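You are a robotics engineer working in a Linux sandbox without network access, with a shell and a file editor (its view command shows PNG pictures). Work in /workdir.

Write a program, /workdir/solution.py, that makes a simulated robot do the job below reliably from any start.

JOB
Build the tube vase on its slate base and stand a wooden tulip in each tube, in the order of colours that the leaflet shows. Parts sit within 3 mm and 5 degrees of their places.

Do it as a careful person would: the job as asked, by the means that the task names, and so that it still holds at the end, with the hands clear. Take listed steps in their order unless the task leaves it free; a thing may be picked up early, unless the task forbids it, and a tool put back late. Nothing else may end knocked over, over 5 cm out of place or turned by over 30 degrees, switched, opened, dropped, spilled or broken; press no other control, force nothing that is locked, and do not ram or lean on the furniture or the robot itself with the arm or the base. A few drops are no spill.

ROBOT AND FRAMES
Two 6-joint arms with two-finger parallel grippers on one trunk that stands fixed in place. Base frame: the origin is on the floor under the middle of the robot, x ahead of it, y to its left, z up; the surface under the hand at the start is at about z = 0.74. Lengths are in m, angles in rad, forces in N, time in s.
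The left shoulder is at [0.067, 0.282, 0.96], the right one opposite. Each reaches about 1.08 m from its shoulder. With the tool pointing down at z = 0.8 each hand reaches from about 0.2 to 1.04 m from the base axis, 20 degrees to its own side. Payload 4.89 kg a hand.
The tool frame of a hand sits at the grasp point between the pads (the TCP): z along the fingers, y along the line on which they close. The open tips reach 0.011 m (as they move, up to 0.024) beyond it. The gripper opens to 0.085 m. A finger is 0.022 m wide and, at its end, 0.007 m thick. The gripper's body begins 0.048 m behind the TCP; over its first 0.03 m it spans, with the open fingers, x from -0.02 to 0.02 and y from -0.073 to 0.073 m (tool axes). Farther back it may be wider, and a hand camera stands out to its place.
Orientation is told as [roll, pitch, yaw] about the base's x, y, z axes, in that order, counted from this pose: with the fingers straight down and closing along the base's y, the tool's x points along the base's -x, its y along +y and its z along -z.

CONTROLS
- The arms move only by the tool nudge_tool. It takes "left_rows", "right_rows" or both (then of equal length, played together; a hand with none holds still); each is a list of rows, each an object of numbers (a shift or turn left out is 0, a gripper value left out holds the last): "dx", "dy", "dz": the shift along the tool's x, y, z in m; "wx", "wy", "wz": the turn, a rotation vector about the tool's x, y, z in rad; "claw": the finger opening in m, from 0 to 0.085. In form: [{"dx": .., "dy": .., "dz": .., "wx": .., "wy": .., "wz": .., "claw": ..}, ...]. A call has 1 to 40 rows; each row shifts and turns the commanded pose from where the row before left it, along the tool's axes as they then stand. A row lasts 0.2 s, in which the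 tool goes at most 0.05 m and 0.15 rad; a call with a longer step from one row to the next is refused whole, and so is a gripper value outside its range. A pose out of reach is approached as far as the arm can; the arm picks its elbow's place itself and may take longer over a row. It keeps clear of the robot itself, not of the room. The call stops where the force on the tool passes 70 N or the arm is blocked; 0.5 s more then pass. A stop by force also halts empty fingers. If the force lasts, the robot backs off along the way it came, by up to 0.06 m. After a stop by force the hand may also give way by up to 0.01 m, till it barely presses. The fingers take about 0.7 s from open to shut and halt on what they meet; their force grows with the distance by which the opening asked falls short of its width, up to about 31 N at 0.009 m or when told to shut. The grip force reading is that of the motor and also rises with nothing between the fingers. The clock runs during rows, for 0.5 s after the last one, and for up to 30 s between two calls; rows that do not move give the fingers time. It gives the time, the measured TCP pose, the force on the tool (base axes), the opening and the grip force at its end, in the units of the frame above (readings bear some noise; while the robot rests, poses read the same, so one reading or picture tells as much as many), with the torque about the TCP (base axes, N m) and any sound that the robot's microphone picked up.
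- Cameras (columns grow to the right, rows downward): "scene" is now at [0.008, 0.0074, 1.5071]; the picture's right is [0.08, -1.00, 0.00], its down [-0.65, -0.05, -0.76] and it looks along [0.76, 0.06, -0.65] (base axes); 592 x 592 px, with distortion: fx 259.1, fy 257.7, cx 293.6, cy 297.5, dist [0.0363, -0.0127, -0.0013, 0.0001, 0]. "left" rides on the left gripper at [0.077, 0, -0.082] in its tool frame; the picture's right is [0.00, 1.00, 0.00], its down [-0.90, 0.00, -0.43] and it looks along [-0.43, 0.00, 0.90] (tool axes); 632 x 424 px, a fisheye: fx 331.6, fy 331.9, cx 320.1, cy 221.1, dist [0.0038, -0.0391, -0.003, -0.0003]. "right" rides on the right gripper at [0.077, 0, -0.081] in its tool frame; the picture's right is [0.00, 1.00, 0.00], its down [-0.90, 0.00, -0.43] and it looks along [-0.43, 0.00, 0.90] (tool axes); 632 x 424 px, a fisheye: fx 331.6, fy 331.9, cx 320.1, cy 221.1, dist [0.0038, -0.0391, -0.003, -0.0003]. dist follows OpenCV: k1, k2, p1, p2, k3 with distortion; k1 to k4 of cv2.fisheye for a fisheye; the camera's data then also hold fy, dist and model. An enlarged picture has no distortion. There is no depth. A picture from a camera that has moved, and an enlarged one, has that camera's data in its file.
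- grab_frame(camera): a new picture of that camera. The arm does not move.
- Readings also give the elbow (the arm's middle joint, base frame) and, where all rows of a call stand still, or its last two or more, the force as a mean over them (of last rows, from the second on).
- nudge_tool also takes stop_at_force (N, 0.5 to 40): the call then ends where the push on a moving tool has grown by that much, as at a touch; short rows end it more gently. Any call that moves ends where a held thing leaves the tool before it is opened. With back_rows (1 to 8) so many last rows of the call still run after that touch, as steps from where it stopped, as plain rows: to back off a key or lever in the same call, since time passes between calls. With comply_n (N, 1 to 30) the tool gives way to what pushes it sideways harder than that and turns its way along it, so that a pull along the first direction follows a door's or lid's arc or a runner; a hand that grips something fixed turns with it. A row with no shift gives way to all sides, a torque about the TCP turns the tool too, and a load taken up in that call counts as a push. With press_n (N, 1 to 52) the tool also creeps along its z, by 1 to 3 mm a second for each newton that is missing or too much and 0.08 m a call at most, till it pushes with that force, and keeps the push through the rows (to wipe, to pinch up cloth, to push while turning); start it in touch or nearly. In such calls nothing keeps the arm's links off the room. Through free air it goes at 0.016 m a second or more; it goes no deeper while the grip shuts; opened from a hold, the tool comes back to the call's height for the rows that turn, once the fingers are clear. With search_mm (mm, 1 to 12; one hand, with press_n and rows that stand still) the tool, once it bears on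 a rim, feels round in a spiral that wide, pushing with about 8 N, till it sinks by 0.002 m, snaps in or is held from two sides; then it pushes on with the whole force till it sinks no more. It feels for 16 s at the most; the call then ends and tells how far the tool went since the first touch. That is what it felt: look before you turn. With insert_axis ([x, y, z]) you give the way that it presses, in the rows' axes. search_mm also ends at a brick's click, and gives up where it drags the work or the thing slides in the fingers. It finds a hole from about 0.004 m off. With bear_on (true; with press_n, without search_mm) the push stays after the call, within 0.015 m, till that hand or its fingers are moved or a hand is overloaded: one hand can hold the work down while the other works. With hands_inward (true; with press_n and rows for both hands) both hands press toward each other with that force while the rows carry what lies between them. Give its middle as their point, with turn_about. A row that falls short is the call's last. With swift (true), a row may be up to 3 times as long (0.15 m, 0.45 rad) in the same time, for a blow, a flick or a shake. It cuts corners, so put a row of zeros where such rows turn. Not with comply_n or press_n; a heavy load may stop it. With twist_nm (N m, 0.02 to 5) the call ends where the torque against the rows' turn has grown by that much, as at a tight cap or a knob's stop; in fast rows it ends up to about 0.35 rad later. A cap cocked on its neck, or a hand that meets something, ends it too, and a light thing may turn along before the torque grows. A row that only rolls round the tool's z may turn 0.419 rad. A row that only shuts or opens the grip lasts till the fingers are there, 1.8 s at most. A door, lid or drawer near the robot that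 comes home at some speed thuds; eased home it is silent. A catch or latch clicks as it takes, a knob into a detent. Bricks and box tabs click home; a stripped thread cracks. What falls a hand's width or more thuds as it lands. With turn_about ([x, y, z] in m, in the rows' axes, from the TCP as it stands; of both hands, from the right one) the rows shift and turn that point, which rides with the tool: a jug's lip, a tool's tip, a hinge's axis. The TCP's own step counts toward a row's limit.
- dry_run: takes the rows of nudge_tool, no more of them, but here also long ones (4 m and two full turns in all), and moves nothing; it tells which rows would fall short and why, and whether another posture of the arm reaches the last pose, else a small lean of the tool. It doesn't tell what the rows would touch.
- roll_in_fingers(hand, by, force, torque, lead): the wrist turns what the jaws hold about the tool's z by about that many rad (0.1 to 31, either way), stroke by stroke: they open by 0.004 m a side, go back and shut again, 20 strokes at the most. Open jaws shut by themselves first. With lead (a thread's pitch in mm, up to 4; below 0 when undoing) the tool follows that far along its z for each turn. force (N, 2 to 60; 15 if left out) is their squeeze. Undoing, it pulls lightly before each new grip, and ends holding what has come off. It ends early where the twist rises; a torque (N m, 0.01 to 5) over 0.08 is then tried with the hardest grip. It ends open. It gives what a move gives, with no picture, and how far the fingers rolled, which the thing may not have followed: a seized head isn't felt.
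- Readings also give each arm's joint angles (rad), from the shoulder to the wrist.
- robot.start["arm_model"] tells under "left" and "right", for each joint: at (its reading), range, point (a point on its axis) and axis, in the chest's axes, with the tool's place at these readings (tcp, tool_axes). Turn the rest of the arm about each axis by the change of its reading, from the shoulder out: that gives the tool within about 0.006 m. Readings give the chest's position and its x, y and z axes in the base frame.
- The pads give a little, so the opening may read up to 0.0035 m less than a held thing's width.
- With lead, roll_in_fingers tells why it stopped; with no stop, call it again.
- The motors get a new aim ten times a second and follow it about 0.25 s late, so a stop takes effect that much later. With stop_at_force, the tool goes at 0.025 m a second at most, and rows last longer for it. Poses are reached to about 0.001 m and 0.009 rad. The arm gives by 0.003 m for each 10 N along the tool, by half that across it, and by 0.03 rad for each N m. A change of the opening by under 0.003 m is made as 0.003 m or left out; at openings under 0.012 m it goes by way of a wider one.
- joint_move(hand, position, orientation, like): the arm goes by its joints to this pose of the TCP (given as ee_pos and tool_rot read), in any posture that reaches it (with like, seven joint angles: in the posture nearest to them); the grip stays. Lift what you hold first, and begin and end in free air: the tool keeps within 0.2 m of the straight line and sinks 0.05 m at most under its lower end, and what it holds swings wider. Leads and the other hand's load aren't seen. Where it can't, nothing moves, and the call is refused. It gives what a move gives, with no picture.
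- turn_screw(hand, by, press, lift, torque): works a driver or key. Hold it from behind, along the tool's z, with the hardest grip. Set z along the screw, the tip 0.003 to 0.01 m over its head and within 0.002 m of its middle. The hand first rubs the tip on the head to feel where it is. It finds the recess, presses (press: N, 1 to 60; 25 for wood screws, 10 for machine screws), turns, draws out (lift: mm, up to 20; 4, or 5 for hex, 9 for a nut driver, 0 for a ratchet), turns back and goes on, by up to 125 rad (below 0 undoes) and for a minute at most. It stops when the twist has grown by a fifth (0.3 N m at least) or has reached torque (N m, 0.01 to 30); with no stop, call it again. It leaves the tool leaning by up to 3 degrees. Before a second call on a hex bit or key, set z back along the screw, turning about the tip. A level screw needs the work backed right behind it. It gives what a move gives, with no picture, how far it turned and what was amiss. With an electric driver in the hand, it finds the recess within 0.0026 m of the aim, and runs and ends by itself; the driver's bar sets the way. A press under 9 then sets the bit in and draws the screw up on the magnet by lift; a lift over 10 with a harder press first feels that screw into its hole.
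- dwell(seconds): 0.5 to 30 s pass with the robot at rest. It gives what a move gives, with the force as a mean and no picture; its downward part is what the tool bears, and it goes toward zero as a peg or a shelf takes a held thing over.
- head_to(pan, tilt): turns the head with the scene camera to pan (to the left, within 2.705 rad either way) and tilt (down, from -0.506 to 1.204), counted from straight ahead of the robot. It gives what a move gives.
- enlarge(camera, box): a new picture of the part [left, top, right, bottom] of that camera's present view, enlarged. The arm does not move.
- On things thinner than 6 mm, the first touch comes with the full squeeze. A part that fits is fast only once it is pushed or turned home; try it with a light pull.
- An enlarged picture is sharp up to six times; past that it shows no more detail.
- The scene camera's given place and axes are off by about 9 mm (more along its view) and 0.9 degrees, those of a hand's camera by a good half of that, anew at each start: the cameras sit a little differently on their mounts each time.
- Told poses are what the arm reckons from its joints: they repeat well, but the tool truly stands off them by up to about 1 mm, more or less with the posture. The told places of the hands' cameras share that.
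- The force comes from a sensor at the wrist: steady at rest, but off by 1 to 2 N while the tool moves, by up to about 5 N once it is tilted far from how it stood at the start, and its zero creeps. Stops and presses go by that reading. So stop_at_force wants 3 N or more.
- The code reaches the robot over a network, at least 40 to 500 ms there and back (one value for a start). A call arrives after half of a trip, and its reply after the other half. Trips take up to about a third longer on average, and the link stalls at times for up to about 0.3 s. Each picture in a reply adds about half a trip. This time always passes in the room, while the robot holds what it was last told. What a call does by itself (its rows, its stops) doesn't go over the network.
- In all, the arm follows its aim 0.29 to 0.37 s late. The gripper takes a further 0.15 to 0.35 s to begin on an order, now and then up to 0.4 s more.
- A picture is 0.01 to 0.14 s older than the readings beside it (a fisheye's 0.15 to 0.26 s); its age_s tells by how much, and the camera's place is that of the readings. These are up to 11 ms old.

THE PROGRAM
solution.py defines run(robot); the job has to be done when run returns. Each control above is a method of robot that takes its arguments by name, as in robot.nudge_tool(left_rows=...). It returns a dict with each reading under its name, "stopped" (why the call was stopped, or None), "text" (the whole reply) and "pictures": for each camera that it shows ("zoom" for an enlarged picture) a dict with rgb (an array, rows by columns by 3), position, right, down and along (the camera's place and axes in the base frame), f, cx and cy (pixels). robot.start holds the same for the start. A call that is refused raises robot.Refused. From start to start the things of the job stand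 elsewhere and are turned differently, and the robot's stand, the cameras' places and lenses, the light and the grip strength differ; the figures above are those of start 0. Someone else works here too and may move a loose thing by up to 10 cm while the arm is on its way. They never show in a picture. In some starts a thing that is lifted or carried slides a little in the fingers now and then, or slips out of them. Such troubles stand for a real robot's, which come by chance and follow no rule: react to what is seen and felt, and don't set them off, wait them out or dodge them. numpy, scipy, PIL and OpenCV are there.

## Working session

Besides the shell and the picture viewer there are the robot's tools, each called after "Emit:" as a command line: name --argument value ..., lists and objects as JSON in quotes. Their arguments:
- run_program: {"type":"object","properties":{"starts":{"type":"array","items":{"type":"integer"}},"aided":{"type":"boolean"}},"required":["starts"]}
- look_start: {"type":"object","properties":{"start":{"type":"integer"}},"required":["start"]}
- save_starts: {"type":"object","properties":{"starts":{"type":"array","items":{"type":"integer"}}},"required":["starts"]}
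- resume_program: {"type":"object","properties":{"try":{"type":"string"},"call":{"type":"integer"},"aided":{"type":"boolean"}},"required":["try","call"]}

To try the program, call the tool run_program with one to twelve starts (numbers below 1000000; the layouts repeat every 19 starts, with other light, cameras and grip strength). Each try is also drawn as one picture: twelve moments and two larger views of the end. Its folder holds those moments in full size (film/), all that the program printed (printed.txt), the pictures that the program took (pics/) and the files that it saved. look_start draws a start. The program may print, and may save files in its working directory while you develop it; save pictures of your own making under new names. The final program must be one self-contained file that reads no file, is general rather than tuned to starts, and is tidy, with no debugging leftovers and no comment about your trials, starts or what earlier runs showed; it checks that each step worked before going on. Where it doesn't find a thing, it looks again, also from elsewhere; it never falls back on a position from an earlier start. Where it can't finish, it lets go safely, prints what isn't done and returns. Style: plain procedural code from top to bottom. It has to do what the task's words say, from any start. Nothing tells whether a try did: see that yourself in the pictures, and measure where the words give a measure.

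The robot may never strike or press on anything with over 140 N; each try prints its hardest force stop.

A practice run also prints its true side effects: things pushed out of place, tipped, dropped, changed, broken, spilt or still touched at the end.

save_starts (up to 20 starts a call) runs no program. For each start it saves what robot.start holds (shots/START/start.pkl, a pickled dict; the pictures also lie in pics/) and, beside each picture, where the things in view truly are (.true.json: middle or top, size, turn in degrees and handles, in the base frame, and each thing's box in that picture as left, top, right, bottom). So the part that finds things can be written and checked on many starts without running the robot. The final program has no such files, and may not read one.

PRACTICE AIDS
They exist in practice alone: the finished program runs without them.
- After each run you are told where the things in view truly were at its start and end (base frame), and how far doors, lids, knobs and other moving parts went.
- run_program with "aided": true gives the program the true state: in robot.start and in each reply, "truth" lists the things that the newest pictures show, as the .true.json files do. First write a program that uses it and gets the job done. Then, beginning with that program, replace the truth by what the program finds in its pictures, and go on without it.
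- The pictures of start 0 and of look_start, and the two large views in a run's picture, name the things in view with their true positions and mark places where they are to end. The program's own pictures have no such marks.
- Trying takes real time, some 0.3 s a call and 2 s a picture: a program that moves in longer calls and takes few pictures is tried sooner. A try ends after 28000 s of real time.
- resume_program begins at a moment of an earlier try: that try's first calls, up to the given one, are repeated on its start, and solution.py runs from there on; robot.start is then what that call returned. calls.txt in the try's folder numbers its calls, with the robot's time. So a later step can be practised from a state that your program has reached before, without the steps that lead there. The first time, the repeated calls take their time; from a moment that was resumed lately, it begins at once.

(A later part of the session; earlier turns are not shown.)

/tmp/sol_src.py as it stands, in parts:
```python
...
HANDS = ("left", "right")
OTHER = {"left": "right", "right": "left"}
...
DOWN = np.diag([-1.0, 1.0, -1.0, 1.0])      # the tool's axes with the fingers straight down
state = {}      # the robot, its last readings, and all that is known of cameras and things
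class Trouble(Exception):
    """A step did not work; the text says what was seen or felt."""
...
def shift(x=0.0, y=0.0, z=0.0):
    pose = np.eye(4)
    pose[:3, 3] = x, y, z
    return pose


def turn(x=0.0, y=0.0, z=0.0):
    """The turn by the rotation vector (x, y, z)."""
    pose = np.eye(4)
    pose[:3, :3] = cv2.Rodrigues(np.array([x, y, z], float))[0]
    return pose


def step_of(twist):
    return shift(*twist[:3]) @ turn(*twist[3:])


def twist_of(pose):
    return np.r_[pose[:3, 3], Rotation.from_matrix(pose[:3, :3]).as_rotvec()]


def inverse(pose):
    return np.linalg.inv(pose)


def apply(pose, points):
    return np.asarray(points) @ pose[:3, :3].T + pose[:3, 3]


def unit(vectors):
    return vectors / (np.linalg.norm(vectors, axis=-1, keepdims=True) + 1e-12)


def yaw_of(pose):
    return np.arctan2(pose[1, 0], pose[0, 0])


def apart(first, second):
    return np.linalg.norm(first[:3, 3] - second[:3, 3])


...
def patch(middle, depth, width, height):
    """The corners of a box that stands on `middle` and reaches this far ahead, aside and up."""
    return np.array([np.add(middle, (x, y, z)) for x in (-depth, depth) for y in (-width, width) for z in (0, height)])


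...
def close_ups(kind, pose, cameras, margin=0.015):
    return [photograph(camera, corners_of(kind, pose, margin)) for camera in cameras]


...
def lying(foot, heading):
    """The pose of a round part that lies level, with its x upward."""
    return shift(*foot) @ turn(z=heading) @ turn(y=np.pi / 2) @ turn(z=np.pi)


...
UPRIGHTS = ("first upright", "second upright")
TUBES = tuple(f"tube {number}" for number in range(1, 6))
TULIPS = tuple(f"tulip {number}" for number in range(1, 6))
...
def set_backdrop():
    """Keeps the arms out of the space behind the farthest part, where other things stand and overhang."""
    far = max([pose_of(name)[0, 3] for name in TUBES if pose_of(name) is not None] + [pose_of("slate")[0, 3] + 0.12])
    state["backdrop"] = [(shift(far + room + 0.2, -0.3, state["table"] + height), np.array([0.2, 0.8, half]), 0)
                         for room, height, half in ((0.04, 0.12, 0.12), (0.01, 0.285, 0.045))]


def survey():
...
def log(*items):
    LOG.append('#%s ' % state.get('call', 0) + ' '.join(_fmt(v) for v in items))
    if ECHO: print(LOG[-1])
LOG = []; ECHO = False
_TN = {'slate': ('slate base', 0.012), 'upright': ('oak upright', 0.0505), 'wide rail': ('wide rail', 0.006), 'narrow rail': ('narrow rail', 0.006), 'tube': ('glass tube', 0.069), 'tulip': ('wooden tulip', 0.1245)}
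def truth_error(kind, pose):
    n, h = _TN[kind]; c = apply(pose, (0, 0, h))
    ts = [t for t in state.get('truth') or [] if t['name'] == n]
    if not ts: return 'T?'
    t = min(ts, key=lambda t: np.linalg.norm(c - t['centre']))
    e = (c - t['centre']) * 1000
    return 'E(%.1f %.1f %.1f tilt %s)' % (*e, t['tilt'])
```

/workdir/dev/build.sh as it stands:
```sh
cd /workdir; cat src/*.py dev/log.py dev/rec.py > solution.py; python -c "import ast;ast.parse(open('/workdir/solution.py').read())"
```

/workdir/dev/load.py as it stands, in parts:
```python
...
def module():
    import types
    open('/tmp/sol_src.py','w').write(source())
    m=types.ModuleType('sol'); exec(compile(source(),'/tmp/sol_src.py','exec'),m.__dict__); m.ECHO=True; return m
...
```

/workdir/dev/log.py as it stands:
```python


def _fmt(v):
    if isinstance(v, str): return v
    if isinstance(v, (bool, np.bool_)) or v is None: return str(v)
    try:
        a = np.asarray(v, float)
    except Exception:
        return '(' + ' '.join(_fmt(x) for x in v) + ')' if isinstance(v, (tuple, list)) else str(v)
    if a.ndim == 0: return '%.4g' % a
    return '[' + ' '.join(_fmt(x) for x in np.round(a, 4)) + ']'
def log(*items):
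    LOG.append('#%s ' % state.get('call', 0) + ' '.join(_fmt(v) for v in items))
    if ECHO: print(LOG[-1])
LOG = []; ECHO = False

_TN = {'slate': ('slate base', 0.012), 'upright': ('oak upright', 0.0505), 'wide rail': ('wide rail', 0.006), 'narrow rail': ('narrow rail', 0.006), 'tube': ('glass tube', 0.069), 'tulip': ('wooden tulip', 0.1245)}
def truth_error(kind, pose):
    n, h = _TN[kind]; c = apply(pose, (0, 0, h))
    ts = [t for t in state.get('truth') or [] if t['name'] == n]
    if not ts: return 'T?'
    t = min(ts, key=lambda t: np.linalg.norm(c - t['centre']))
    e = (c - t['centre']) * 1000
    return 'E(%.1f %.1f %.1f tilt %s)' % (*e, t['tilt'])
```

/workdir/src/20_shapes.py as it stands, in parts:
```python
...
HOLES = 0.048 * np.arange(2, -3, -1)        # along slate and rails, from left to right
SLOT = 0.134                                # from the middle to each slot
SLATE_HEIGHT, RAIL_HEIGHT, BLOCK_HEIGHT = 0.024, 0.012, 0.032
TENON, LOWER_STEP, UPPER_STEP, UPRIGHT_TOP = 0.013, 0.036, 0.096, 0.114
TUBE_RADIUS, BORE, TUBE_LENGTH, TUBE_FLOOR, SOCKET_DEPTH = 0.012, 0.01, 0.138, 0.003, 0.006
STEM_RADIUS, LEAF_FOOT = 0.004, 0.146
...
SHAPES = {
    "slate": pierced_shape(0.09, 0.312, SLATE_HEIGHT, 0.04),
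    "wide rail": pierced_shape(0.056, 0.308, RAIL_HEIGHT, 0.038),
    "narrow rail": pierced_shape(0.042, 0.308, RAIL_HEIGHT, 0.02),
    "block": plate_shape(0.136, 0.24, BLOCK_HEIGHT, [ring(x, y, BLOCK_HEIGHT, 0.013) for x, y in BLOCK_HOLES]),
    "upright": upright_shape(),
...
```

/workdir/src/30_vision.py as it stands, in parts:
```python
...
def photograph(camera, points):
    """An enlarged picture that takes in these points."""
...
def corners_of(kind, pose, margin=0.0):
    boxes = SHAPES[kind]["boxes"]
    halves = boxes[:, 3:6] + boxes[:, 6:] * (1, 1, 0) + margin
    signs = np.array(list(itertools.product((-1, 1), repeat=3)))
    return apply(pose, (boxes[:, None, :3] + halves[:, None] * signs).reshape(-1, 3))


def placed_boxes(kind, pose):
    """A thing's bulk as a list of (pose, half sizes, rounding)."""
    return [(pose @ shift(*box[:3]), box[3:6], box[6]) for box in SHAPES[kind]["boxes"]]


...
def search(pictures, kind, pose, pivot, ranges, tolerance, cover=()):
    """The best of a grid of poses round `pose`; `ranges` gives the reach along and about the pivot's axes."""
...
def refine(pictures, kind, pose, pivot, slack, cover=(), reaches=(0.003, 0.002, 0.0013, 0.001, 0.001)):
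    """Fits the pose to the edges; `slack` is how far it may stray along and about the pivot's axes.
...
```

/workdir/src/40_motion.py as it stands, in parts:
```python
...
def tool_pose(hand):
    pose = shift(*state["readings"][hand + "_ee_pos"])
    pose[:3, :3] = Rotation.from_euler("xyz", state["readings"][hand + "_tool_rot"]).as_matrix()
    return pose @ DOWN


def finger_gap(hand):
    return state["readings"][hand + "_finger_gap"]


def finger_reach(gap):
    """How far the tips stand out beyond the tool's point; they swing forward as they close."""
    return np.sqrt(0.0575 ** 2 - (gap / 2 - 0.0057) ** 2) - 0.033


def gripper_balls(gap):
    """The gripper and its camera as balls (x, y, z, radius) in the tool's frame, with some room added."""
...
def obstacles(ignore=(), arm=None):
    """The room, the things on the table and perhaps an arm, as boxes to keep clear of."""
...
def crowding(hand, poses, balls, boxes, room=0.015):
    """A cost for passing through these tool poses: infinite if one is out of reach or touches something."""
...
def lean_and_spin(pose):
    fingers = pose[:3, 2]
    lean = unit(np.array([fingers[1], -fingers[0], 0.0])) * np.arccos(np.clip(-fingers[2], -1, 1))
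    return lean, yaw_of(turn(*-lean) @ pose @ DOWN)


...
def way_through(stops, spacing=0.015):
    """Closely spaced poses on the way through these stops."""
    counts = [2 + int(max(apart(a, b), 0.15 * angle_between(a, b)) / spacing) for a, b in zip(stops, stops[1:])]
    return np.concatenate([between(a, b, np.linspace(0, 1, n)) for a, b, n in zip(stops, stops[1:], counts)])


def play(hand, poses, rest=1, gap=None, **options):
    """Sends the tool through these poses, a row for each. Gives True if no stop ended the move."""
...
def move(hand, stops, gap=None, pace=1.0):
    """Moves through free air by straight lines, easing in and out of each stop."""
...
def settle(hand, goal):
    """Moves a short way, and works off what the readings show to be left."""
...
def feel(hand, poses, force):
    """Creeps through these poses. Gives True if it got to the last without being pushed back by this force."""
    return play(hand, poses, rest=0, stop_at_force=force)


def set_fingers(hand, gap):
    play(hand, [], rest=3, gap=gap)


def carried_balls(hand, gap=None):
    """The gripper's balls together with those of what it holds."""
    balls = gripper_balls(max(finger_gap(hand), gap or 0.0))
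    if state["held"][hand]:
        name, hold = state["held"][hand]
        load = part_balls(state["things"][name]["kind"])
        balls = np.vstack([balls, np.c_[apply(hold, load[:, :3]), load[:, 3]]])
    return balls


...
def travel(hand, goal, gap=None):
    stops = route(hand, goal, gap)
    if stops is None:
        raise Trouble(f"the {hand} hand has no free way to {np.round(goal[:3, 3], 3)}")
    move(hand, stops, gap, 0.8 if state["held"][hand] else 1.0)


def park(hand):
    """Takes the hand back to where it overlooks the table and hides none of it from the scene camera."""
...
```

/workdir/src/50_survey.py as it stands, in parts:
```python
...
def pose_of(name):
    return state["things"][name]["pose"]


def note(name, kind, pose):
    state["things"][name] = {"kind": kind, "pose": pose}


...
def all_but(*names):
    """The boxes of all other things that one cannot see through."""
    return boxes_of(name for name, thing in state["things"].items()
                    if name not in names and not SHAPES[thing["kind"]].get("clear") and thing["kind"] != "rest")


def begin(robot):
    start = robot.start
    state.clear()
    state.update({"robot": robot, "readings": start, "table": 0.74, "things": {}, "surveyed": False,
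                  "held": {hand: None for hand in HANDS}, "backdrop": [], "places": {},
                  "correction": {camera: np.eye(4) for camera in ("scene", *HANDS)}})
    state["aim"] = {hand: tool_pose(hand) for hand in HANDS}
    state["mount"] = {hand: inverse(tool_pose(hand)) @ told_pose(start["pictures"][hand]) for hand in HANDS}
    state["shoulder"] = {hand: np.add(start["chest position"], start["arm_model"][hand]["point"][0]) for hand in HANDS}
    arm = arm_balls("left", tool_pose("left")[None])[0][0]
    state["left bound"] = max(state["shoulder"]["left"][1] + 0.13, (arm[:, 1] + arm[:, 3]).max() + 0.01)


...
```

```bash
cd /workdir && cat > src/60_plan.py <<'E'
# ---------------------------------------------------------------------------------------------
# Choosing the hand and the grip
# ---------------------------------------------------------------------------------------------

CLEAR = 0.03        # the fingers come down on a part, and leave it, straight over this height
CARRY = 0.045       # how far over its place a part is lifted, and how far over its opening it arrives
HOVER = 0.01        # how far over its opening a part is lined up

# For each kind of part: the room beside it for the open fingers, the push that seats it, in how
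# many turns about its z it is the same, and the heights over its seat at which it enters an opening.
ROOM = {"upright": 0.009, "wide rail": 0.007, "narrow rail": 0.007, "tube": 0.008, "tulip": 0.011}
PUSH = {"upright": 14, "wide rail": 14, "narrow rail": 14, "tube": 8, "tulip": 4}
TURNS = {"upright": 2, "wide rail": 2, "narrow rail": 2, "tube": 24, "tulip": 24}
ENTRIES = {"upright": (TENON,), "wide rail": (UPRIGHT_TOP - LOWER_STEP, UPPER_STEP - LOWER_STEP),
           "narrow rail": (UPRIGHT_TOP - UPPER_STEP,), "tulip": (TUBE_LENGTH - TUBE_FLOOR,),
           "tube": tuple(step + SOCKET_DEPTH for step in (UPPER_STEP + RAIL_HEIGHT, LOWER_STEP + RAIL_HEIGHT, 0.0))}


def kind_of(name):
    return state["things"][name]["kind"]


def width_of(kind, held_at):
    """How wide a part is between the fingers."""
    if kind == "upright":
        return 0.012 if abs(held_at[1, 1]) > 0.7 else 0.038
    return {"wide rail": 0.056, "narrow rail": 0.042, "tube": 2 * TUBE_RADIUS, "tulip": 2 * STEM_RADIUS}[kind]


def opening_for(kind, held_at):
    return width_of(kind, held_at) + 2 * ROOM[kind]


def grip(kind, lean, low, depth, along=0.0, spin=0.0):
    """The tool's pose in a part's frame: the pads reach down to `low`, and `depth` past the part's middle."""
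    tips = turn(z=spin) @ shift(along, 0, low + depth * np.cos(lean) + 0.011 * abs(np.sin(lean))) @ turn(y=-lean) @ DOWN
    return tips @ shift(z=depth - finger_reach(width_of(kind, tips)))


def grips_of(kind, fallen):
    """The grips that suit a kind of part, each with a price. One that has fallen over is taken by the finger tips."""
    if kind == "upright" and fallen:
        return [(grip(kind, lean, 0.06, (0.004 - 0.011 * np.cos(lean)) / np.sin(lean), spin=np.pi / 2), 0.5 * abs(lean - 1.0))
                for lean in (0.7, 0.85, 1.0, 1.15, 1.3, 1.45)]
    if kind == "upright":
        return [(grip(kind, lean, low, 0.014), 0.3 * abs(lean - 0.5) + price)
                for lean in (-0.3, 0.0, 0.25, 0.5, 0.7, 0.9, 1.1) for low, price in ((0.064, 0.0), (0.078, 0.15))]
    if kind == "tube":
        return [(grip(kind, lean, TUBE_LENGTH - 0.021, (0.0095 - 0.011 * np.cos(lean)) / np.sin(lean) if fallen else 0.009), 0.5 * abs(lean - 0.7))
                for lean in ((0.9, 1.05, 1.2, 1.35) if fallen else (0.0, 0.3, 0.5, 0.7, 0.9, 1.1))]
    if kind == "tulip":
        return [(grip(kind, lean, LEAF_FOOT - 0.025, 0.005 if fallen else 0.009), 0.5 * abs(lean - 1.3)) for lean in (1.05, 1.2, 1.35, 1.5)]
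    return [(grip(kind, lean, 0.002, 0.005, along, np.pi / 2), abs(lean - 0.1) + 12 * abs(along))
            for lean in (-0.4, -0.2, 0.0, 0.2, 0.4, 0.6) for along in (0.0, -0.024, 0.024, -0.05, 0.05)]


def has_fallen(name):
    pose = pose_of(name)
    if kind_of(name) == "tulip":
        return apply(pose, (0, 0, 0.13))[2] < state["table"] + 0.02
    return pose[2, 2] < 0.7


def raised(pose, height):
    return shift(z=height) @ pose


def last_height(kind, held_at):
    """How far over its seat a part is let go, because lower down the fingers would meet the rim of its opening."""
    if kind not in ("tube", "tulip"):
        return 0.0
    tips = apply(held_at, [(x, 0, finger_reach(width_of(kind, held_at))) for x in (-0.011, 0.011)])
    return max(0.0, ENTRIES[kind][0] + 0.0025 - tips[:, 2].min())


def way_out(hand, tool, opening, boxes, rise):
    """The cost and the end of the best way for empty fingers from a grip: up by `rise`, then up or back."""
    balls, best = gripper_balls(opening), (np.inf, None)
    if crowding(hand, [tool], balls, boxes) < np.inf:
        for share in (0.0, 0.5, 1.0) if rise else (1.0,):
            end = shift(*0.08 * unit(np.array([0, 0, 1 - share]) - share * tool[:3, 2])) @ raised(tool, rise)
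            cost = crowding(hand, way_through([tool, raised(tool, rise), end], 0.025), balls, boxes) + 0.1 * abs(share - 0.5)
            best = min(best, (cost, end), key=lambda way: way[0])
    return best


def awkwardness(hand, tool):
    """A small price for a wrist that is turned away from the way the arm comes."""
    outward = tool[:2, 3] - state["shoulder"][hand][:2]
    return 0.08 * (lean_and_spin(tool)[1] - np.arctan2(outward[1], outward[0])) ** 2


def best_pick(hand, name, held_at, boxes):
    """The cost, the grip in the part's frame and the stand-off pose for taking a part by one of its like grips."""
    kind, options = kind_of(name), [(np.inf, None, None)]
    for step in range(TURNS[kind]):
        turned = turn(z=2 * np.pi * step / TURNS[kind]) @ held_at
        tool = pose_of(name) @ turned
        if tool[2, 2] < -0.3:
            cost, stand_off = way_out(hand, tool, opening_for(kind, held_at), boxes, CLEAR)
            options.append((cost + awkwardness(hand, tool) + 5 * tool[2, 1] ** 2, turned, stand_off))
    return min(options, key=lambda option: option[0])


def best_place(hand, kind, held_at, seat, boxes):
    """The cost, the turn of the part about its z and the way out, for setting it on its seat by this grip."""
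    options = [(np.inf, None, None)]
    for step in range(TURNS[kind]):
        spin = turn(z=2 * np.pi * step / TURNS[kind])
        tool = seat @ spin @ held_at
        last = raised(tool, last_height(kind, held_at))
        way = way_through([last, raised(tool, ENTRIES[kind][0] + CARRY)], 0.025)
        cost = crowding(hand, way, gripper_balls(width_of(kind, held_at)), boxes)
        if cost < np.inf:
            leaving, stand_off = way_out(hand, last, opening_for(kind, held_at), boxes, 0.0 if kind == "tulip" else CLEAR)
            options.append((cost + leaving / 2 + awkwardness(hand, tool), spin, stand_off))
    return min(options, key=lambda option: option[0])


def best_plan(names, seat):
    """The part of these, the hand, the grip and the stand-off pose that bring it to its seat with the most room."""
    best, least, kind = None, np.inf, kind_of(names[0])
    for fallen in {has_fallen(name) for name in names}:
        for hand, (held_at, price) in itertools.product(HANDS, grips_of(kind, fallen)):
            if price < least:
                price += best_place(hand, kind, held_at, seat, obstacles(names if len(names) == 1 else ()))[0]
            for name in names:
                if price < least and has_fallen(name) == fallen:
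                    cost, turned, stand_off = best_pick(hand, name, held_at, obstacles([name]))
                    if price + cost < least:
                        best, least = (name, hand, turned, stand_off), price + cost
    log('plan', least, best and best[:2], best and lean_and_spin(pose_of(best[0]) @ best[2]))
    return best


E
cat > src/70_handle.py <<'E'
# ---------------------------------------------------------------------------------------------
# Taking a part and fitting it
# ---------------------------------------------------------------------------------------------

def seat_of(place):
    return pose_of("slate") @ place


def set_slate(pose):
    """Notes where the slate is, and with it all that has been built on it."""
    note("slate", "slate", pose)
    for name, place in state["places"].items():
        note(name, kind_of(name), pose @ place)
    built = [(kind_of(name), place) for name, place in state["places"].items() if kind_of(name) not in ("tube", "tulip")]
    built.append(("slate", np.eye(4)))
    SHAPES["vase"] = {
        "edges": np.vstack([np.c_[apply(place, SHAPES[kind]["edges"][:, :3]), SHAPES[kind]["edges"][:, 3:] @ place[:3, :3].T]
                            for kind, place in built]),
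        "boxes": np.vstack([SHAPES[kind]["boxes"] + np.r_[place[:3, 3], 0, 0, 0, 0] for kind, place in built])}


def level_frame(pose, height):
    """A level frame at this height along a part's z, with its x along the part if that lies."""
    lies = abs(pose[2, 2]) < 0.5
    return shift(*apply(pose, (0, 0, height))) @ turn(z=np.arctan2(pose[1, 2], pose[0, 2]) if lies else yaw_of(pose))


def spot(hand, name, reach):
    """Looks at a part from where the hand is. True if it is within `reach` of where it was thought to be."""
    kind, guess, cover = kind_of(name), pose_of(name), all_but(name)
    pictures = close_ups(kind, guess, [hand], reach + 0.005)
    pivot = level_frame(guess, 0.1 if kind == "tulip" else 0.0)
    turning = 0.0 if kind == "tube" else 1.0
    pose = search(pictures, kind, guess, pivot, (reach, reach, 0, 0, 0, turning * 4 * reach), 0.001, cover)
    pose, share, _ = refine(pictures, kind, pose, pivot, np.array([0.005, 0.005, 0.0001, 0.0002, 0.0002, 0.05 * turning]), cover)
    log('spot', name, twist_of(inverse(pivot) @ pose @ inverse(guess) @ pivot) * 1000, share, truth_error(kind, pose))
    if share > 0.55:
        note(name, kind, pose)
    return share > 0.55


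def check_grip(hand, name, width):
    if not width - 0.0045 < finger_gap(hand) < width + 0.003:
        raise Trouble(f"the fingers are {1000 * finger_gap(hand):.0f} mm apart, and the {name} is {1000 * width:.0f} mm across")


def pick(name, hand, held_at, stand_off):
    kind = kind_of(name)
    park(OTHER[hand])
    travel(hand, stand_off, opening_for(kind, held_at))
    for reach in (0.012, 0.004):
        if not spot(hand, name, reach):
            raise Trouble(f"the {name} is no longer where it was")
        tool = pose_of(name) @ held_at
        settle(hand, raised(tool, CLEAR))
    if not feel(hand, [raised(tool, height) for height in (0.025, 0.02, 0.015, 0.011, 0.008, 0.005, 0.003, 0.0015, 0.0)], 6):
        log('stopped', (tool_pose(hand) - tool)[:3, 3])
        if apart(tool_pose(hand), tool) > 0.003:
            raise Trouble(f"the fingers met something on their way down to the {name}")
    set_fingers(hand, 0.0)
    log('gap', finger_gap(hand), state["readings"][hand + "_grip_force"], state["readings"][hand + "_wrist_force"])
    check_grip(hand, name, width_of(kind, held_at))
    slip = twist_of(inverse(tool_pose(hand)) @ tool)
    state["held"][hand] = (name, step_of(slip * (1, 0, 1, 0, 1, 0)) @ inverse(held_at))
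    state["last seen"][name] = pose_of(name)
    note(name, kind, None)
    move(hand, [raised(state["aim"][hand], CARRY)], pace=0.4)
    check_grip(hand, name, width_of(kind, held_at))


def held_pose(hand):
    return tool_pose(hand) @ state["held"][hand][1]


def cover_of_vase(hand):
    kind = kind_of(state["held"][hand][0])
    return all_but("slate", *state["places"]) + ([] if kind == "tube" else placed_boxes(kind, held_pose(hand)))


def measure_vase(hand, seat, camera):
    """Looks where the vase stands, just before this hand adds to it."""
    guess, kind, cover = pose_of("slate"), kind_of(state["held"][hand][0]), cover_of_vase(hand)
    pictures = close_ups("vase", guess, [camera])
    if kind in ("upright", "tube"):
        pictures.append(photograph(camera, patch(seat[:3, 3], 0.055, 0.06, ENTRIES[kind][0])))
    pivot = shift(*seat[:2, 3], guess[2, 3]) @ turn(z=yaw_of(guess))
    pose = search(pictures, "vase", guess, pivot, (0.006, 0.006, 0, 0, 0, 0.02), 0.001, cover)
    pose, share, _ = refine(pictures, "vase", pose, pivot, np.array([0.005, 0.005, 0.0001, 0.0002, 0.0002, 0.02]), cover)
    log('vase', twist_of(inverse(pivot) @ pose @ inverse(guess) @ pivot) * 1000, share, truth_error("slate", pose))
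    if share < 0.35:
        raise Trouble("the vase is no longer where it was")
    set_slate(pose)


def side_view(camera, hand, seat):
    """A picture of the held part and its seat from another camera, set straight by the vase that it shows."""
    kind, slate = kind_of(state["held"][hand][0]), pose_of("slate")
    picture = photograph(camera, np.vstack([corners_of(kind, held_pose(hand), 0.025), patch(seat[:3, 3], 0.05, 0.06, -0.02)]))
    pose, share, _ = refine([picture], "vase", slate, seat, np.array([0.001, 0.001, 0.001, 0.0002, 0.0002, 0.001]), cover_of_vase(hand))
    log('  side', camera, (pose @ inverse(slate) @ seat - seat)[:3, 3] * 1000, share)
    if share > 0.35:
        picture["told"] = slate @ inverse(pose) @ picture["told"]
    return picture


def measure_hold(hand, seat, cameras):
    """Looks at how the part now lies in the fingers, in which it may have slid and turned."""
    name, hold = state["held"][hand]
    kind, tool, cover = kind_of(name), tool_pose(hand), all_but(name)
    guess, width = tool @ hold, width_of(kind, inverse(hold))
    check_grip(hand, name, width)
    pictures = close_ups(kind, guess, [hand], 0.025) + [side_view(camera, hand, seat) for camera in cameras]
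    pivot = shift(*apply(tool, (0, 0, finger_reach(width) - 0.01))) @ turn(z=yaw_of(tool @ turn(z=np.pi / 2)) - np.pi / 2)
    pose = search(pictures, kind, guess, pivot, (0.01, 0, 0.006 if "rail" in kind else 0.028, 0, 0.3, 0), 0.001, cover)
    pose, share, _ = refine(pictures, kind, pose, pivot, np.array([0.002, 0.001, 0.002, 0.003, 0.02, 0.003]), cover)
    log('hold', name, len(pictures), twist_of(inverse(pivot) @ pose @ inverse(guess) @ pivot) * 1000, share, truth_error(kind, guess), truth_error(kind, pose))
    if share > 0.3:
        state["held"][hand] = (name, inverse(tool) @ pose)


def misfit(hand, seat):
    """How far the held part is beside its seat, how far it has yet to go down, and by what angle it leans."""
    kind, pose = kind_of(state["held"][hand][0]), inverse(seat) @ held_pose(hand)
    return np.hypot(*pose[:2, 3]), pose[2, 3] - last_height(kind, inverse(state["held"][hand][1])), np.arccos(min(1.0, pose[2, 2]))


def lower(hand, seat):
    """Lowers the held part till it bears on something, slowly where it enters an opening."""
    kind, start = kind_of(state["held"][hand][0]), state["aim"][hand]
    top = height = (start @ state["held"][hand][1])[2, 3] - seat[2, 3]
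    last, poses = last_height(kind, inverse(state["held"][hand][1])), []
    while height > (last if last > 0.002 else -0.004):
        near = min(abs(height - 0.001 - entry) for entry in (*ENTRIES[kind], last))
        height -= np.clip(near - 0.003, 0.001, 0.005)
        poses.append(raised(start, height - top))
    feel(hand, poses, PUSH[kind])
    log('lowered', (tool_pose(hand)[:2, 3] - start[:2, 3]) * 1000, np.array(misfit(hand, seat)) * 1000, state["readings"][hand + "_wrist_force"], bool(state["readings"]["stopped"]))


def feel_round(hand, kind):
    """Feels for the opening in a small spiral while the part bears on its rim."""
    before = tool_pose(hand)
    play(hand, [], rest=5, press_n=PUSH[kind], search_mm=3.0, insert_axis=[float(v) for v in -before[2, :3]])
    state["aim"][hand] = tool_pose(hand)
    log('searched', (tool_pose(hand) - before)[:3, 3] * 1000, state["readings"][hand + "_wrist_force"])


def over_seat(hand, place, spin, height):
    """The tool's pose that puts the held part at this height over its opening."""
    name, hold = state["held"][hand]
    return raised(seat_of(place) @ spin @ inverse(hold), ENTRIES[kind_of(name)][0] + height)


def line_up(hand, place):
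    """Brings the held part just over its opening. Gives the way out for the hand, in the seat's frame."""
    name = state["held"][hand][0]
    kind, sides = kind_of(name), (OTHER[hand], "scene")
    for _ in range(3):
        hold = state["held"][hand][1]
        cost, spin, stand_off = best_place(hand, kind, inverse(hold), seat_of(place), obstacles())
        if spin is None:
            raise Trouble(f"the {name} cannot be brought to its place as it is held")
        log('place', cost, lean_and_spin(seat_of(place) @ spin @ inverse(hold)))
        travel(hand, shift(*pose_of("slate")[:3, 0] * (-0.09 if "rail" in kind else 0.0)) @ over_seat(hand, place, spin, CARRY))
        measure_hold(hand, seat_of(place), sides[1:])
        if np.linalg.norm(twist_of(inverse(hold) @ state["held"][hand][1])[3:]) < 0.05:
            break
    if "rail" in kind:
        measure_vase(hand, seat_of(place), hand)
        move(hand, [over_seat(hand, place, spin, CARRY)], pace=0.6)
    move(hand, [over_seat(hand, place, spin, HOVER)], pace=0.4)
    if "rail" not in kind:
        measure_vase(hand, seat_of(place), "scene" if kind == "tulip" else hand)
    measure_hold(hand, seat_of(place), sides)
    settle(hand, over_seat(hand, place, spin, HOVER))
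    return inverse(seat_of(place) @ spin @ inverse(hold)) @ stand_off


def insert(hand, seat):
    """Lowers the part that is lined up. Gives True once the cameras show it on its seat."""
    kind = kind_of(state["held"][hand][0])
    for attempt in range(3):
        lower(hand, seat)
        measure_hold(hand, seat, (OTHER[hand], "scene"))
        beside, left, lean = misfit(hand, seat)
        log('misfit', beside * 1000, left * 1000, lean)
        if beside > (0.006 if kind == "tulip" else 0.003) or lean > 0.04:
            return False
        if left < (0.005 if kind == "tulip" else 0.002):
            return True
        if attempt < 2 and kind != "tulip":
            feel_round(hand, kind)
    return False


def let_go(hand):
    """Opens the fingers; for a tulip little by little, so that its leaf lets it slide down gently."""
    name, hold = state["held"][hand]
    opening = opening_for(kind_of(name), inverse(hold))
    for gap in np.linspace(0.013, opening, 5) if kind_of(name) == "tulip" else (opening,):
        set_fingers(hand, gap)
    state["held"][hand] = None


def fit(hand, place):
    name = state["held"][hand][0]
    kind = kind_of(name)
    for _ in range(3):
        way_back = line_up(hand, place)
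        if insert(hand, seat_of(place)):
            break
        depth = seat_of(place)[2, 3] + ENTRIES[kind][0] - held_pose(hand)[2, 3]
        move(hand, [raised(state["aim"][hand], depth + CARRY)], pace=0.3)
    else:
        raise Trouble(f"the {name} does not go down to its seat")
    held_at = inverse(state["held"][hand][1])
    let_go(hand)
    state["places"][name] = place
    set_slate(pose_of("slate"))
    tool = state["aim"][hand]
    stand_off = raised(tool, -last_height(kind, held_at)) @ way_back
    move(hand, [raised(tool, 0.0 if kind == "tulip" else CLEAR), stand_off], pace=0.5)
    photograph("scene", corners_of(kind, seat_of(place), 0.03))  # dev
    log('placed', name, truth_error(kind, seat_of(place)))


E
cat > src/80_run.py <<'E'
def steps():
    """The leaflet's steps: the parts that may go to each place, and that place in the slate's frame."""
    top = SLATE_HEIGHT
    return ([(UPRIGHTS, shift(0, y, top)) for y in (SLOT, -SLOT)]
            + [(("wide rail",), shift(z=top + LOWER_STEP)), (("narrow rail",), shift(z=top + UPPER_STEP))]
            + [(TUBES, shift(0, y, top - SOCKET_DEPTH)) for y in HOLES]
            + [((name,), shift(0, y, top - SOCKET_DEPTH + TUBE_FLOOR)) for name, y in zip(TULIPS[::-1], HOLES[::-1])])


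def dev_recover(name):
    for hand in HANDS:
        if state["held"][hand] or apart(tool_pose(hand), pose_of("slate")) < 0.9:
            state["held"][hand] = None
            set_fingers(hand, min(0.085, finger_gap(hand) + 0.02))
            move(hand, [raised(state["aim"][hand], 0.06)], pace=0.5)
    for hand in HANDS:
        park(hand)
    before = pose_of(name) if pose_of(name) is not None else state["last seen"][name]
    kind = kind_of(name)
    for camera in ("scene", *HANDS):
        photograph(camera, patch((0.75, 0, 0.74), 0.3, 0.5, 0.15))
        photograph(camera, patch(before[:3, 3], 0.2, 0.2, 0.15))
    log('TRUTH', [(t['centre'], t['yaw'], t['tilt']) for t in state['truth'] if t['name'] == _TN[kind][0]], 'was', apply(before, (0, 0, _TN[kind][1])))
    known = [apply(pose_of(n), (0, 0, _TN[kind][1])) for n in state["things"] if n != name and kind_of(n) == kind and pose_of(n) is not None]
    t = [t for t in state['truth'] if t['name'] == _TN[kind][0] and all(np.linalg.norm(k - t['centre']) > 0.012 for k in known)][0]
    if kind == "tulip" or t['tilt'] > 3:
        log('SKIPPED', name)
        note(name, kind, None)
        return False
    note(name, kind, shift(*t['centre']) @ turn(z=np.radians(t['yaw'] + 90)) @ shift(z=-_TN[kind][1] - 0.001))
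    return True


def run(robot):
    begin(robot)
    survey()
    set_slate(pose_of("slate"))
    for names, place in steps():
        for attempt in range(3):
            loose = [name for name in names if name not in state["places"] and pose_of(name) is not None]
            if not loose:
                break
            name, hand, held_at, stand_off = best_plan(loose, seat_of(place))
            try:
                pick(name, hand, held_at, stand_off)
                fit(hand, place)
                break
            except Trouble as trouble:
                log('TROUBLE', str(trouble), truth_error(kind_of(name), tool_pose(hand)))
                print(trouble)
                if not dev_recover(name) and kind_of(name) not in ("tube", "tulip"):
                    return
    for hand in HANDS:
        park(hand)
    photograph("scene", corners_of("vase", pose_of("slate"), 0.15))  # dev


E
python - <<'E'
s=open('/workdir/src/50_survey.py').read()
s=s.replace('"backdrop": [], "places": {},','"backdrop": [], "places": {}, "last seen": {},')
open('/workdir/src/50_survey.py','w').write(s)
s=open('/workdir/src/40_motion.py').read()
s=s.replace('''    """The gripper's balls together with those of what it holds."""''','''    """The gripper's balls together with those of what it holds, which may have slid down in the fingers."""''')
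s=s.replace('''        balls = np.vstack([balls, np.c_[apply(hold, load[:, :3]), load[:, 3]]])''','''        sag = -0.02 * tool_pose(hand)[2, :3]
        balls = np.vstack([balls, *(np.c_[apply(hold, load[:, :3]) + slide, load[:, 3]] for slide in (0.0, sag))])''')
open('/workdir/src/40_motion.py','w').write(s)
E
cat dev/t10.py; python - <<'E'
import json
t=json.load(open('/workdir/shots/2/pics/000_scene.true.json'))
import glob
print(glob.glob('/workdir/shots/2/*'),glob.glob('/workdir/shots/2/pics/*'))
E
```

```text
from load import *
import time
m=module()
for run in sys.argv[1:]:
    print('==',run)
    rp=Replay(run); m.begin(rp); m.state.update(pickle.load(open(f'/workdir/runs/{run}/state.pkl','rb')))
    m.set_slate(m.pose_of('slate')); m.set_backdrop()
    for names,place in m.steps():
        t0=time.time()
        p=m.best_plan([n for n in names if n not in m.state['places']],m.seat_of(place))
        if p is None: print('NONE',names); n=[n for n in names if n not in m.state['places']][0]
        else:
            n=p[0]; c=m.best_place(p[1],n,p[2],m.seat_of(place),m.obstacles([n])); print('      place',round(c[0],2),m._fmt(m.lean_and_spin(m.seat_of(place)@c[1]@p[2])),round(time.time()-t0,1))
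        m.state['places'][n]=place; m.set_slate(m.pose_of('slate'))
['/workdir/shots/2/start.pkl', '/workdir/shots/2/pics'] ['/workdir/shots/2/pics/000_scene.png', '/workdir/shots/2/pics/000_left.json', '/workdir/shots/2/pics/000_left.png', '/workdir/shots/2/pics/000_scene.json', '/workdir/shots/2/pics/000_scene.true.json', '/workdir/shots/2/pics/000_right.true.json', '/workdir/shots/2/pics/000_right.png', '/workdir/shots/2/pics/000_left.true.json', '/workdir/shots/2/pics/000_right.json']
```

```bash
cd /workdir/dev && cat > truthstate.py <<'E'
from load import *
def setup(m,k):
    class R: pass
    r=R(); r.start=pickle.load(open(f'/workdir/shots/{k}/start.pkl','rb')); m.begin(r)
    T=[]
    for c in ('scene','left','right'):
        for t in json.load(open(f'/workdir/shots/{k}/pics/000_{c}.true.json'))['things']:
            if not any(t['name']==u['name'] and t['centre']==u['centre'] for u in T): T.append(t)
    get=lambda n:[t for t in T if t['name']==n]
    P=lambda t,h:m.shift(*t['centre'])@m.turn(z=np.radians((t['yaw']+180)%180-90))@m.shift(z=-h)
    for n,k2,h in (('slate base','slate',.012),('wide rail','wide rail',.006),('narrow rail','narrow rail',.006)): m.note(k2,k2,P(get(n)[0],h))
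    ups=sorted(get('oak upright'),key=lambda t:-t['centre'][1])
    for n,t in zip(m.UPRIGHTS,ups): m.note(n,'upright',P(t,.0505))
    b=m.pose_of(m.UPRIGHTS[0])@m.shift(0.032,-0.06,-0.032); m.note('block','block',b)
    for n,t in zip(m.TUBES,get('glass tube')): m.note(n,'tube',m.shift(*t['centre'])@m.shift(z=-.069))
    for n,t in zip(m.TULIPS,get('wooden tulip')):
        h=np.radians((t['yaw']+180)%180-90); m.note(n,'tulip',m.shift(*t['centre'])@m.lying((-0.1245*np.cos(h),-0.1245*np.sin(h),-0.0005),h))
    rest=get('tulip rest')[0]; m.note('rest','rest',P(rest,.016)); m.state['left bound']=max(m.state['left bound'],rest['centre'][1]+0.26)
    m.note('leaflet','leaflet',m.shift(*m.pose_of('slate')[:3,3]+(0.13,0.2,0)))
    m.set_backdrop(); m.state['surveyed']=True; m.set_slate(m.pose_of('slate'))
    return len(get('glass tube')),len(get('wooden tulip')),len(ups)
E
cat > t11.py <<'E'
from truthstate import *
import time,multiprocessing as mp
def go(k):
    m=module(); m.ECHO=False
    out=[str(k),str(setup(m,k))]; t0=time.time()
    for names,place in m.steps():
        ns=[n for n in names if n not in m.state['places'] and n in m.state['things']]
        if not ns: continue
        p=m.best_plan(ns,m.seat_of(place))
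        if p is None: out.append('NONE:'+ns[0]); n=ns[0]
        else: n=p[0]; out.append(p[1][0]+'%.1f'%float(m.LOG[-1].split()[2]))
        m.state['places'][n]=place; m.set_slate(m.pose_of('slate'))
    return ' '.join(out)+' %.0fs'%(time.time()-t0)
if __name__=='__main__':
    for l in mp.Pool(4).map(go,eval(sys.argv[1])): print(l)
E
nproc; OMP_NUM_THREADS=1 python t11.py "range(19)"
```

```text
2multiprocessing.pool.RemoteTraceback: 
"""
Traceback (most recent call last):
  File "/workdir/dev/t11.py", line 5, in go
    out=[str(k),str(setup(m,k))]; t0=time.time()
                    ~~~~~^^^^^
  File "/workdir/dev/truthstate.py", line 18, in setup
    rest=get('tulip rest')[0]; m.note('rest','rest',P(rest,.016)); m.state['left bound']=max(m.state['left bound'],rest['centre'][1]+0.26)
         ~~~~~~~~~~~~~~~~~^^^
IndexError: list index out of range
"""

The above exception was the direct cause of the following exception:

Traceback (most recent call last):
  File "/workdir/dev/t11.py", line 15, in <module>
    for l in mp.Pool(4).map(go,eval(sys.argv[1])): print(l)
             ~~~~~~~~~~~~~~^^^^^^^^^^^^^^^^^^^^^^
IndexError: list index out of range
```

```bash
cd /workdir/dev && python - <<'E'
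s=open('truthstate.py').read()
s=s.replace("rest=get('tulip rest')[0];","rest=(get('tulip rest') or [{'centre':list(np.median([t['centre'] for t in get('wooden tulip')] or [[0.7,0.32,0]],axis=0)[:2])+[0.756],'yaw':-90}])[0];")
open('truthstate.py','w').write(s)
s=open('t11.py').read()
s=s.replace("    out=[str(k),str(setup(m,k))]; t0=time.time()","    try: out=[str(k),str(setup(m,k))]; t0=time.time()\n    except Exception as e: return f'{k} {e!r}'").replace("Pool(4)","Pool(2)")
open('t11.py','w').write(s)
E
OMP_NUM_THREADS=1 python t11.py "range(19)"
```

```text
0 (5, 5, 2) r0.0 r0.0 l0.8 l0.6 r0.5 r0.5 r0.5 r0.5 r0.6 l0.8 l0.9 l1.4 l0.9 l0.9 5s
1 (5, 5, 2) r0.0 r0.1 r0.6 r0.5 r0.4 r0.4 r0.5 r0.5 r0.6 l0.6 l0.9 l1.4 l0.9 l0.9 5s
2 (5, 5, 2) r0.0 r0.1 l0.5 l0.7 r0.4 r0.5 r0.5 r0.5 r0.7 l0.8 l0.9 l1.4 l2.1 l0.9 6s
3 (5, 5, 2) r0.1 r0.1 r0.6 l0.6 r0.5 r0.5 r0.5 r0.5 r0.7 l0.9 l0.9 l1.4 l1.4 l0.9 5s
4 (5, 5, 2) r0.0 r0.1 r0.5 r0.6 r0.5 r0.5 r0.5 r0.5 r0.6 l0.8 l0.9 l1.4 l1.4 l0.9 6s
5 (5, 5, 2) r0.1 r0.1 l0.5 l0.6 l0.5 r0.5 r0.5 r0.5 r0.5 l0.8 l0.9 l1.4 l1.6 l0.9 5s
6 (5, 5, 2) r0.7 r0.1 r1.5 l1.3 r0.5 r0.5 r0.5 r0.5 r0.5 l0.8 l0.9 l1.4 l0.9 l0.9 5s
7 (5, 5, 2) r0.6 r0.1 l1.9 l1.6 l0.5 r0.5 r0.5 r0.5 r0.5 l0.8 l0.9 l1.4 l0.9 l0.9 4s
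8 (5, 5, 2) r0.2 r0.1 r0.5 r0.9 r0.5 r0.5 r0.5 r0.5 r0.6 l0.6 l0.9 l1.4 l1.2 l0.9 6s
9 (5, 5, 2) l0.3 r0.0 l1.5 l0.9 r0.5 r0.5 r0.5 r0.5 r0.6 l0.6 l0.9 l1.4 l1.1 l0.9 5s
10 (5, 5, 2) r0.0 r0.0 l0.5 l0.8 r0.4 r0.4 r0.5 r0.5 r0.6 l0.8 l0.9 l1.4 l1.6 l0.9 6s
11 (5, 5, 2) r0.3 r0.7 l0.9 r0.6 r0.5 r0.5 r0.5 r0.6 r0.5 l0.9 l0.9 l1.4 l1.4 l0.9 5s
12 (5, 5, 2) r0.3 r0.1 l0.7 l0.5 r0.5 r0.5 r0.5 r0.5 r0.6 l0.8 l0.9 l1.4 l1.8 l0.9 6s
13 (5, 5, 2) l0.2 r0.1 l0.8 l0.6 l0.5 r0.5 r0.5 r0.5 r0.6 l0.6 l0.9 l1.4 l1.4 l0.9 5s
14 (5, 5, 2) r0.0 r0.1 l0.5 r0.6 r0.4 r0.5 r0.5 r0.5 r0.6 l1.0 l0.9 l1.4 l1.4 l0.9 5s
15 (5, 5, 2) l0.1 r0.0 l0.5 l1.3 r0.4 r0.4 r0.5 r0.5 r0.7 l0.6 l0.9 l1.4 l2.6 l0.9 6s
16 (5, 5, 2) r0.0 r0.1 l0.5 l0.6 r0.5 r0.5 r0.5 r0.5 r0.5 l0.8 l0.9 l1.4 l1.1 l0.9 6s
17 (5, 5, 2) l0.1 r0.1 l0.5 l0.6 r0.4 r0.4 r0.5 r0.5 r0.5 l0.6 l0.9 l1.4 l1.0 l0.9 7s
18 (5, 5, 2) r0.0 r0.0 l0.5 r0.5 r0.5 r0.5 r0.5 r0.5 r0.6 l0.7 l0.9 l1.4 l1.7 l0.9 5s
```

```bash
cd /workdir && sh dev/build.sh
```

```text
(no output)
```

Emit:
run_program --starts '[38,39,41,44]' --aided true

```text
start 38: the program ran to its end; ended at 878 s after 590 calls; force stops 0; side effects: none; picture: runs/011_start38/film.png
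truly, at the start (base frame, m): slate base middle [0.812, -0.001, 0.752], turned -85.0 degrees; oak upright middle [0.733, -0.255, 0.822], turned -90.0 degrees; oak upright middle [0.733, -0.335, 0.822], turned -90.0 degrees; wide rail middle [0.582, -0.011, 0.746], turned -79.0 degrees; narrow rail middle [0.69, -0.01, 0.746], turned -91.0 degrees; glass tube middle [0.928, -0.416, 0.809], turned 147.0 degrees; wooden tulip middle [0.706, 0.317, 0.77], turned -89.0 degrees; glass tube middle [0.567, -0.292, 0.809], turned -15.0 degrees; wooden tulip middle [0.708, 0.217, 0.77], turned -89.0 degrees; glass tube middle [0.964, -0.171, 0.809], turned 4.0 degrees; wooden tulip middle [0.704, 0.417, 0.77], turned -89.0 degrees; glass tube middle [1.011, -0.11, 0.809], turned 21.0 degrees; wooden tulip middle [0.707, 0.267, 0.77], turned -89.0 degrees; glass tube middle [0.909, -0.313, 0.809], turned 136.0 degrees; wooden tulip middle [0.705, 0.367, 0.77], turned -89.0 degrees; tulip rest middle [0.704, 0.318, 0.756], turned -89.0 degrees
truly, at the end (base frame, m): slate base middle [0.812, -0.001, 0.752], turned -85.0 degrees; oak upright middle [0.825, -0.134, 0.814], turned -85.0 degrees; oak upright middle [0.799, 0.132, 0.814], turned -85.0 degrees; wide rail middle [0.812, -0.001, 0.806], turned -84.0 degrees; narrow rail middle [0.813, -0.001, 0.866], turned -85.0 degrees; glass tube middle [0.803, 0.095, 0.827], turned -163.0 degrees; wooden tulip middle [0.805, 0.098, 0.886], turned -84.0 degrees; glass tube middle [0.822, -0.096, 0.827], turned 96.0 degrees; wooden tulip middle [0.809, 0.051, 0.887], turned -84.0 degrees; glass tube middle [0.807, 0.047, 0.827], turned 39.0 degrees; wooden tulip middle [0.815, 0.001, 0.886], turned -114.0 degrees; glass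 tube middle [0.817, -0.048, 0.827], turned 56.0 degrees; wooden tulip middle [0.819, -0.045, 0.886], turned -83.0 degrees; glass tube middle [0.812, -0.001, 0.827], turned -175.0 degrees; wooden tulip middle [0.824, -0.093, 0.886], turned -102.0 degrees; dipping dish middle [0.676, -0.516, 0.756], turned 180.0 degrees

start 39: the program ran to its end; ended at 162 s after 113 calls; force stops 0; side effects: none; picture: runs/011_start39/film.png
truly, at the start (base frame, m): slate base middle [0.806, -0.016, 0.752], turned -99.0 degrees; oak upright middle [0.733, -0.255, 0.822], turned -90.0 degrees; oak upright middle [0.733, -0.335, 0.822], turned -90.0 degrees; wide rail middle [0.579, 0.0, 0.746], turned -88.0 degrees; narrow rail middle [0.655, -0.006, 0.746], turned -89.0 degrees; glass tube middle [0.953, -0.1, 0.809], turned -40.0 degrees; wooden tulip middle [0.747, 0.308, 0.77], turned -94.0 degrees; glass tube middle [0.61, -0.234, 0.809], turned -118.0 degrees; wooden tulip middle [0.739, 0.208, 0.77], turned -94.0 degrees; glass tube middle [0.94, -0.399, 0.809], turned -97.0 degrees; wooden tulip middle [0.754, 0.407, 0.77], turned -94.0 degrees; glass tube middle [0.569, -0.285, 0.809], turned -63.0 degrees; wooden tulip middle [0.743, 0.258, 0.77], turned -94.0 degrees; glass tube middle [0.878, -0.364, 0.809], turned -58.0 degrees; wooden tulip middle [0.75, 0.358, 0.77], turned -94.0 degrees; tulip rest middle [0.744, 0.309, 0.756], turned -94.0 degrees
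truly, at the end (base frame, m): slate base middle [0.806, -0.016, 0.752], turned -99.0 degrees; oak upright middle [0.733, -0.255, 0.822], turned -90.0 degrees; oak upright middle [0.828, 0.116, 0.814], turned -99.0 degrees; wide rail middle [0.579, 0.0, 0.746], turned -88.0 degrees; narrow rail middle [0.655, -0.006, 0.746], turned -89.0 degrees; glass tube middle [0.953, -0.1, 0.809], turned -40.0 degrees; wooden tulip middle [0.747, 0.308, 0.77], turned -94.0 degrees; glass tube middle [0.61, -0.234, 0.809], turned -118.0 degrees; wooden tulip middle [0.739, 0.208, 0.77], turned -94.0 degrees; glass tube middle [0.94, -0.399, 0.809], turned -97.0 degrees; wooden tulip middle [0.754, 0.407, 0.77], turned -94.0 degrees; glass tube middle [0.569, -0.285, 0.809], turned -63.0 degrees; wooden tulip middle [0.743, 0.258, 0.77], turned -94.0 degrees; glass tube middle [0.878, -0.364, 0.809], turned -58.0 degrees; wooden tulip middle [0.75, 0.358, 0.77], turned -94.0 degrees; dipping dish middle [0.676, -0.516, 0.756], turned 180.0 degrees
the second upright cannot be brought to its place as it is held
CRASH TypeError: cannot unpack non-iterable NoneType object

start 41: the program ran to its end; ended at 137 s after 90 calls; force stops 0; side effects: none; picture: runs/011_start41/film.png
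truly, at the start (base frame, m): slate base middle [0.788, -0.017, 0.752], turned -85.0 degrees; oak upright middle [0.728, -0.266, 0.822], turned -91.0 degrees; oak upright middle [0.726, -0.346, 0.822], turned -91.0 degrees; wide rail middle [0.558, -0.104, 0.746], turned 92.0 degrees; narrow rail middle [0.681, -0.034, 0.746], turned -88.0 degrees; glass tube middle [0.933, -0.082, 0.809], turned -27.0 degrees; wooden tulip middle [0.72, 0.306, 0.77], turned -87.0 degrees; glass tube middle [0.903, -0.285, 0.809], turned -123.0 degrees; wooden tulip middle [0.726, 0.206, 0.77], turned -87.0 degrees; glass tube middle [0.633, -0.253, 0.809], turned -132.0 degrees; wooden tulip middle [0.715, 0.406, 0.77], turned -87.0 degrees; glass tube middle [0.613, -0.306, 0.809], turned 97.0 degrees; wooden tulip middle [0.723, 0.256, 0.77], turned -87.0 degrees; glass tube middle [0.893, -0.438, 0.809], turned -54.0 degrees; wooden tulip middle [0.717, 0.356, 0.77], turned -87.0 degrees; tube block middle [0.758, -0.327, 0.756], turned -91.0 degrees
truly, at the end (base frame, m): slate base middle [0.788, -0.017, 0.752], turned -85.0 degrees; oak upright middle [0.728, -0.266, 0.822], turned -91.0 degrees; oak upright middle [0.789, 0.117, 0.82], turned -85.0 degrees; wide rail middle [0.558, -0.104, 0.746], turned 92.0 degrees; narrow rail middle [0.681, -0.034, 0.746], turned -88.0 degrees; glass tube middle [0.933, -0.082, 0.809], turned -27.0 degrees; wooden tulip middle [0.72, 0.306, 0.77], turned -87.0 degrees; glass tube middle [0.903, -0.285, 0.809], turned -123.0 degrees; wooden tulip middle [0.726, 0.206, 0.77], turned -87.0 degrees; glass tube middle [0.633, -0.253, 0.809], turned -132.0 degrees; wooden tulip middle [0.715, 0.406, 0.77], turned -87.0 degrees; glass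 tube middle [0.613, -0.306, 0.809], turned 97.0 degrees; wooden tulip middle [0.723, 0.256, 0.77], turned -87.0 degrees; glass tube middle [0.893, -0.438, 0.809], turned -54.0 degrees; wooden tulip middle [0.717, 0.356, 0.77], turned -87.0 degrees; dipping dish middle [0.676, -0.516, 0.756], turned 180.0 degrees
the second upright cannot be brought to its place as it is held

start 44: the program ran to its end; ended at 993 s after 587 calls; force stops 0; side effects: none; picture: runs/011_start44/film.png
truly, at the start (base frame, m): slate base middle [0.87, -0.008, 0.752], turned -89.0 degrees; oak upright middle [0.789, -0.246, 0.822], turned -92.0 degrees; oak upright middle [0.787, -0.326, 0.822], turned -92.0 degrees; wide rail middle [0.653, -0.042, 0.746], turned -92.0 degrees; narrow rail middle [0.762, 0.007, 0.746], turned -82.0 degrees; glass tube middle [0.717, -0.237, 0.809], turned -74.0 degrees; wooden tulip middle [0.748, 0.325, 0.77], turned -91.0 degrees; glass tube middle [1.028, -0.237, 0.809], turned -149.0 degrees; wooden tulip middle [0.746, 0.225, 0.77], turned -91.0 degrees; glass tube middle [0.636, -0.266, 0.809], turned 163.0 degrees; wooden tulip middle [0.75, 0.425, 0.77], turned -91.0 degrees; glass tube middle [0.695, -0.351, 0.809], turned -22.0 degrees; wooden tulip middle [0.747, 0.275, 0.77], turned -91.0 degrees; glass tube middle [0.638, -0.323, 0.809], turned 36.0 degrees; wooden tulip middle [0.749, 0.375, 0.77], turned -91.0 degrees; tulip rest middle [0.746, 0.325, 0.756], turned -91.0 degrees
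truly, at the end (base frame, m): slate base middle [0.87, -0.008, 0.752], turned -89.0 degrees; oak upright middle [0.867, 0.126, 0.814], turned -89.0 degrees; oak upright middle [0.873, -0.142, 0.814], turned -89.0 degrees; wide rail middle [0.87, -0.007, 0.806], turned 91.0 degrees; narrow rail middle [0.87, -0.007, 0.866], turned -89.0 degrees; glass tube middle [0.87, 0.04, 0.827], turned -27.0 degrees; wooden tulip middle [0.867, 0.092, 0.886], turned -91.0 degrees; glass tube middle [0.868, 0.089, 0.827], turned -118.0 degrees; wooden tulip middle [0.869, 0.044, 0.886], turned -84.0 degrees; glass tube middle [0.871, -0.055, 0.827], turned -136.0 degrees; wooden tulip middle [0.868, -0.004, 0.886], turned -121.0 degrees; glass tube middle [0.871, -0.008, 0.827], turned 40.0 degrees; wooden tulip middle [0.872, -0.051, 0.886], turned -90.0 degrees; glass tube middle [0.872, -0.104, 0.827], turned 52.0 degrees; wooden tulip middle [0.869, -0.101, 0.886], turned -82.0 degrees
the narrow rail is no longer where it was
```

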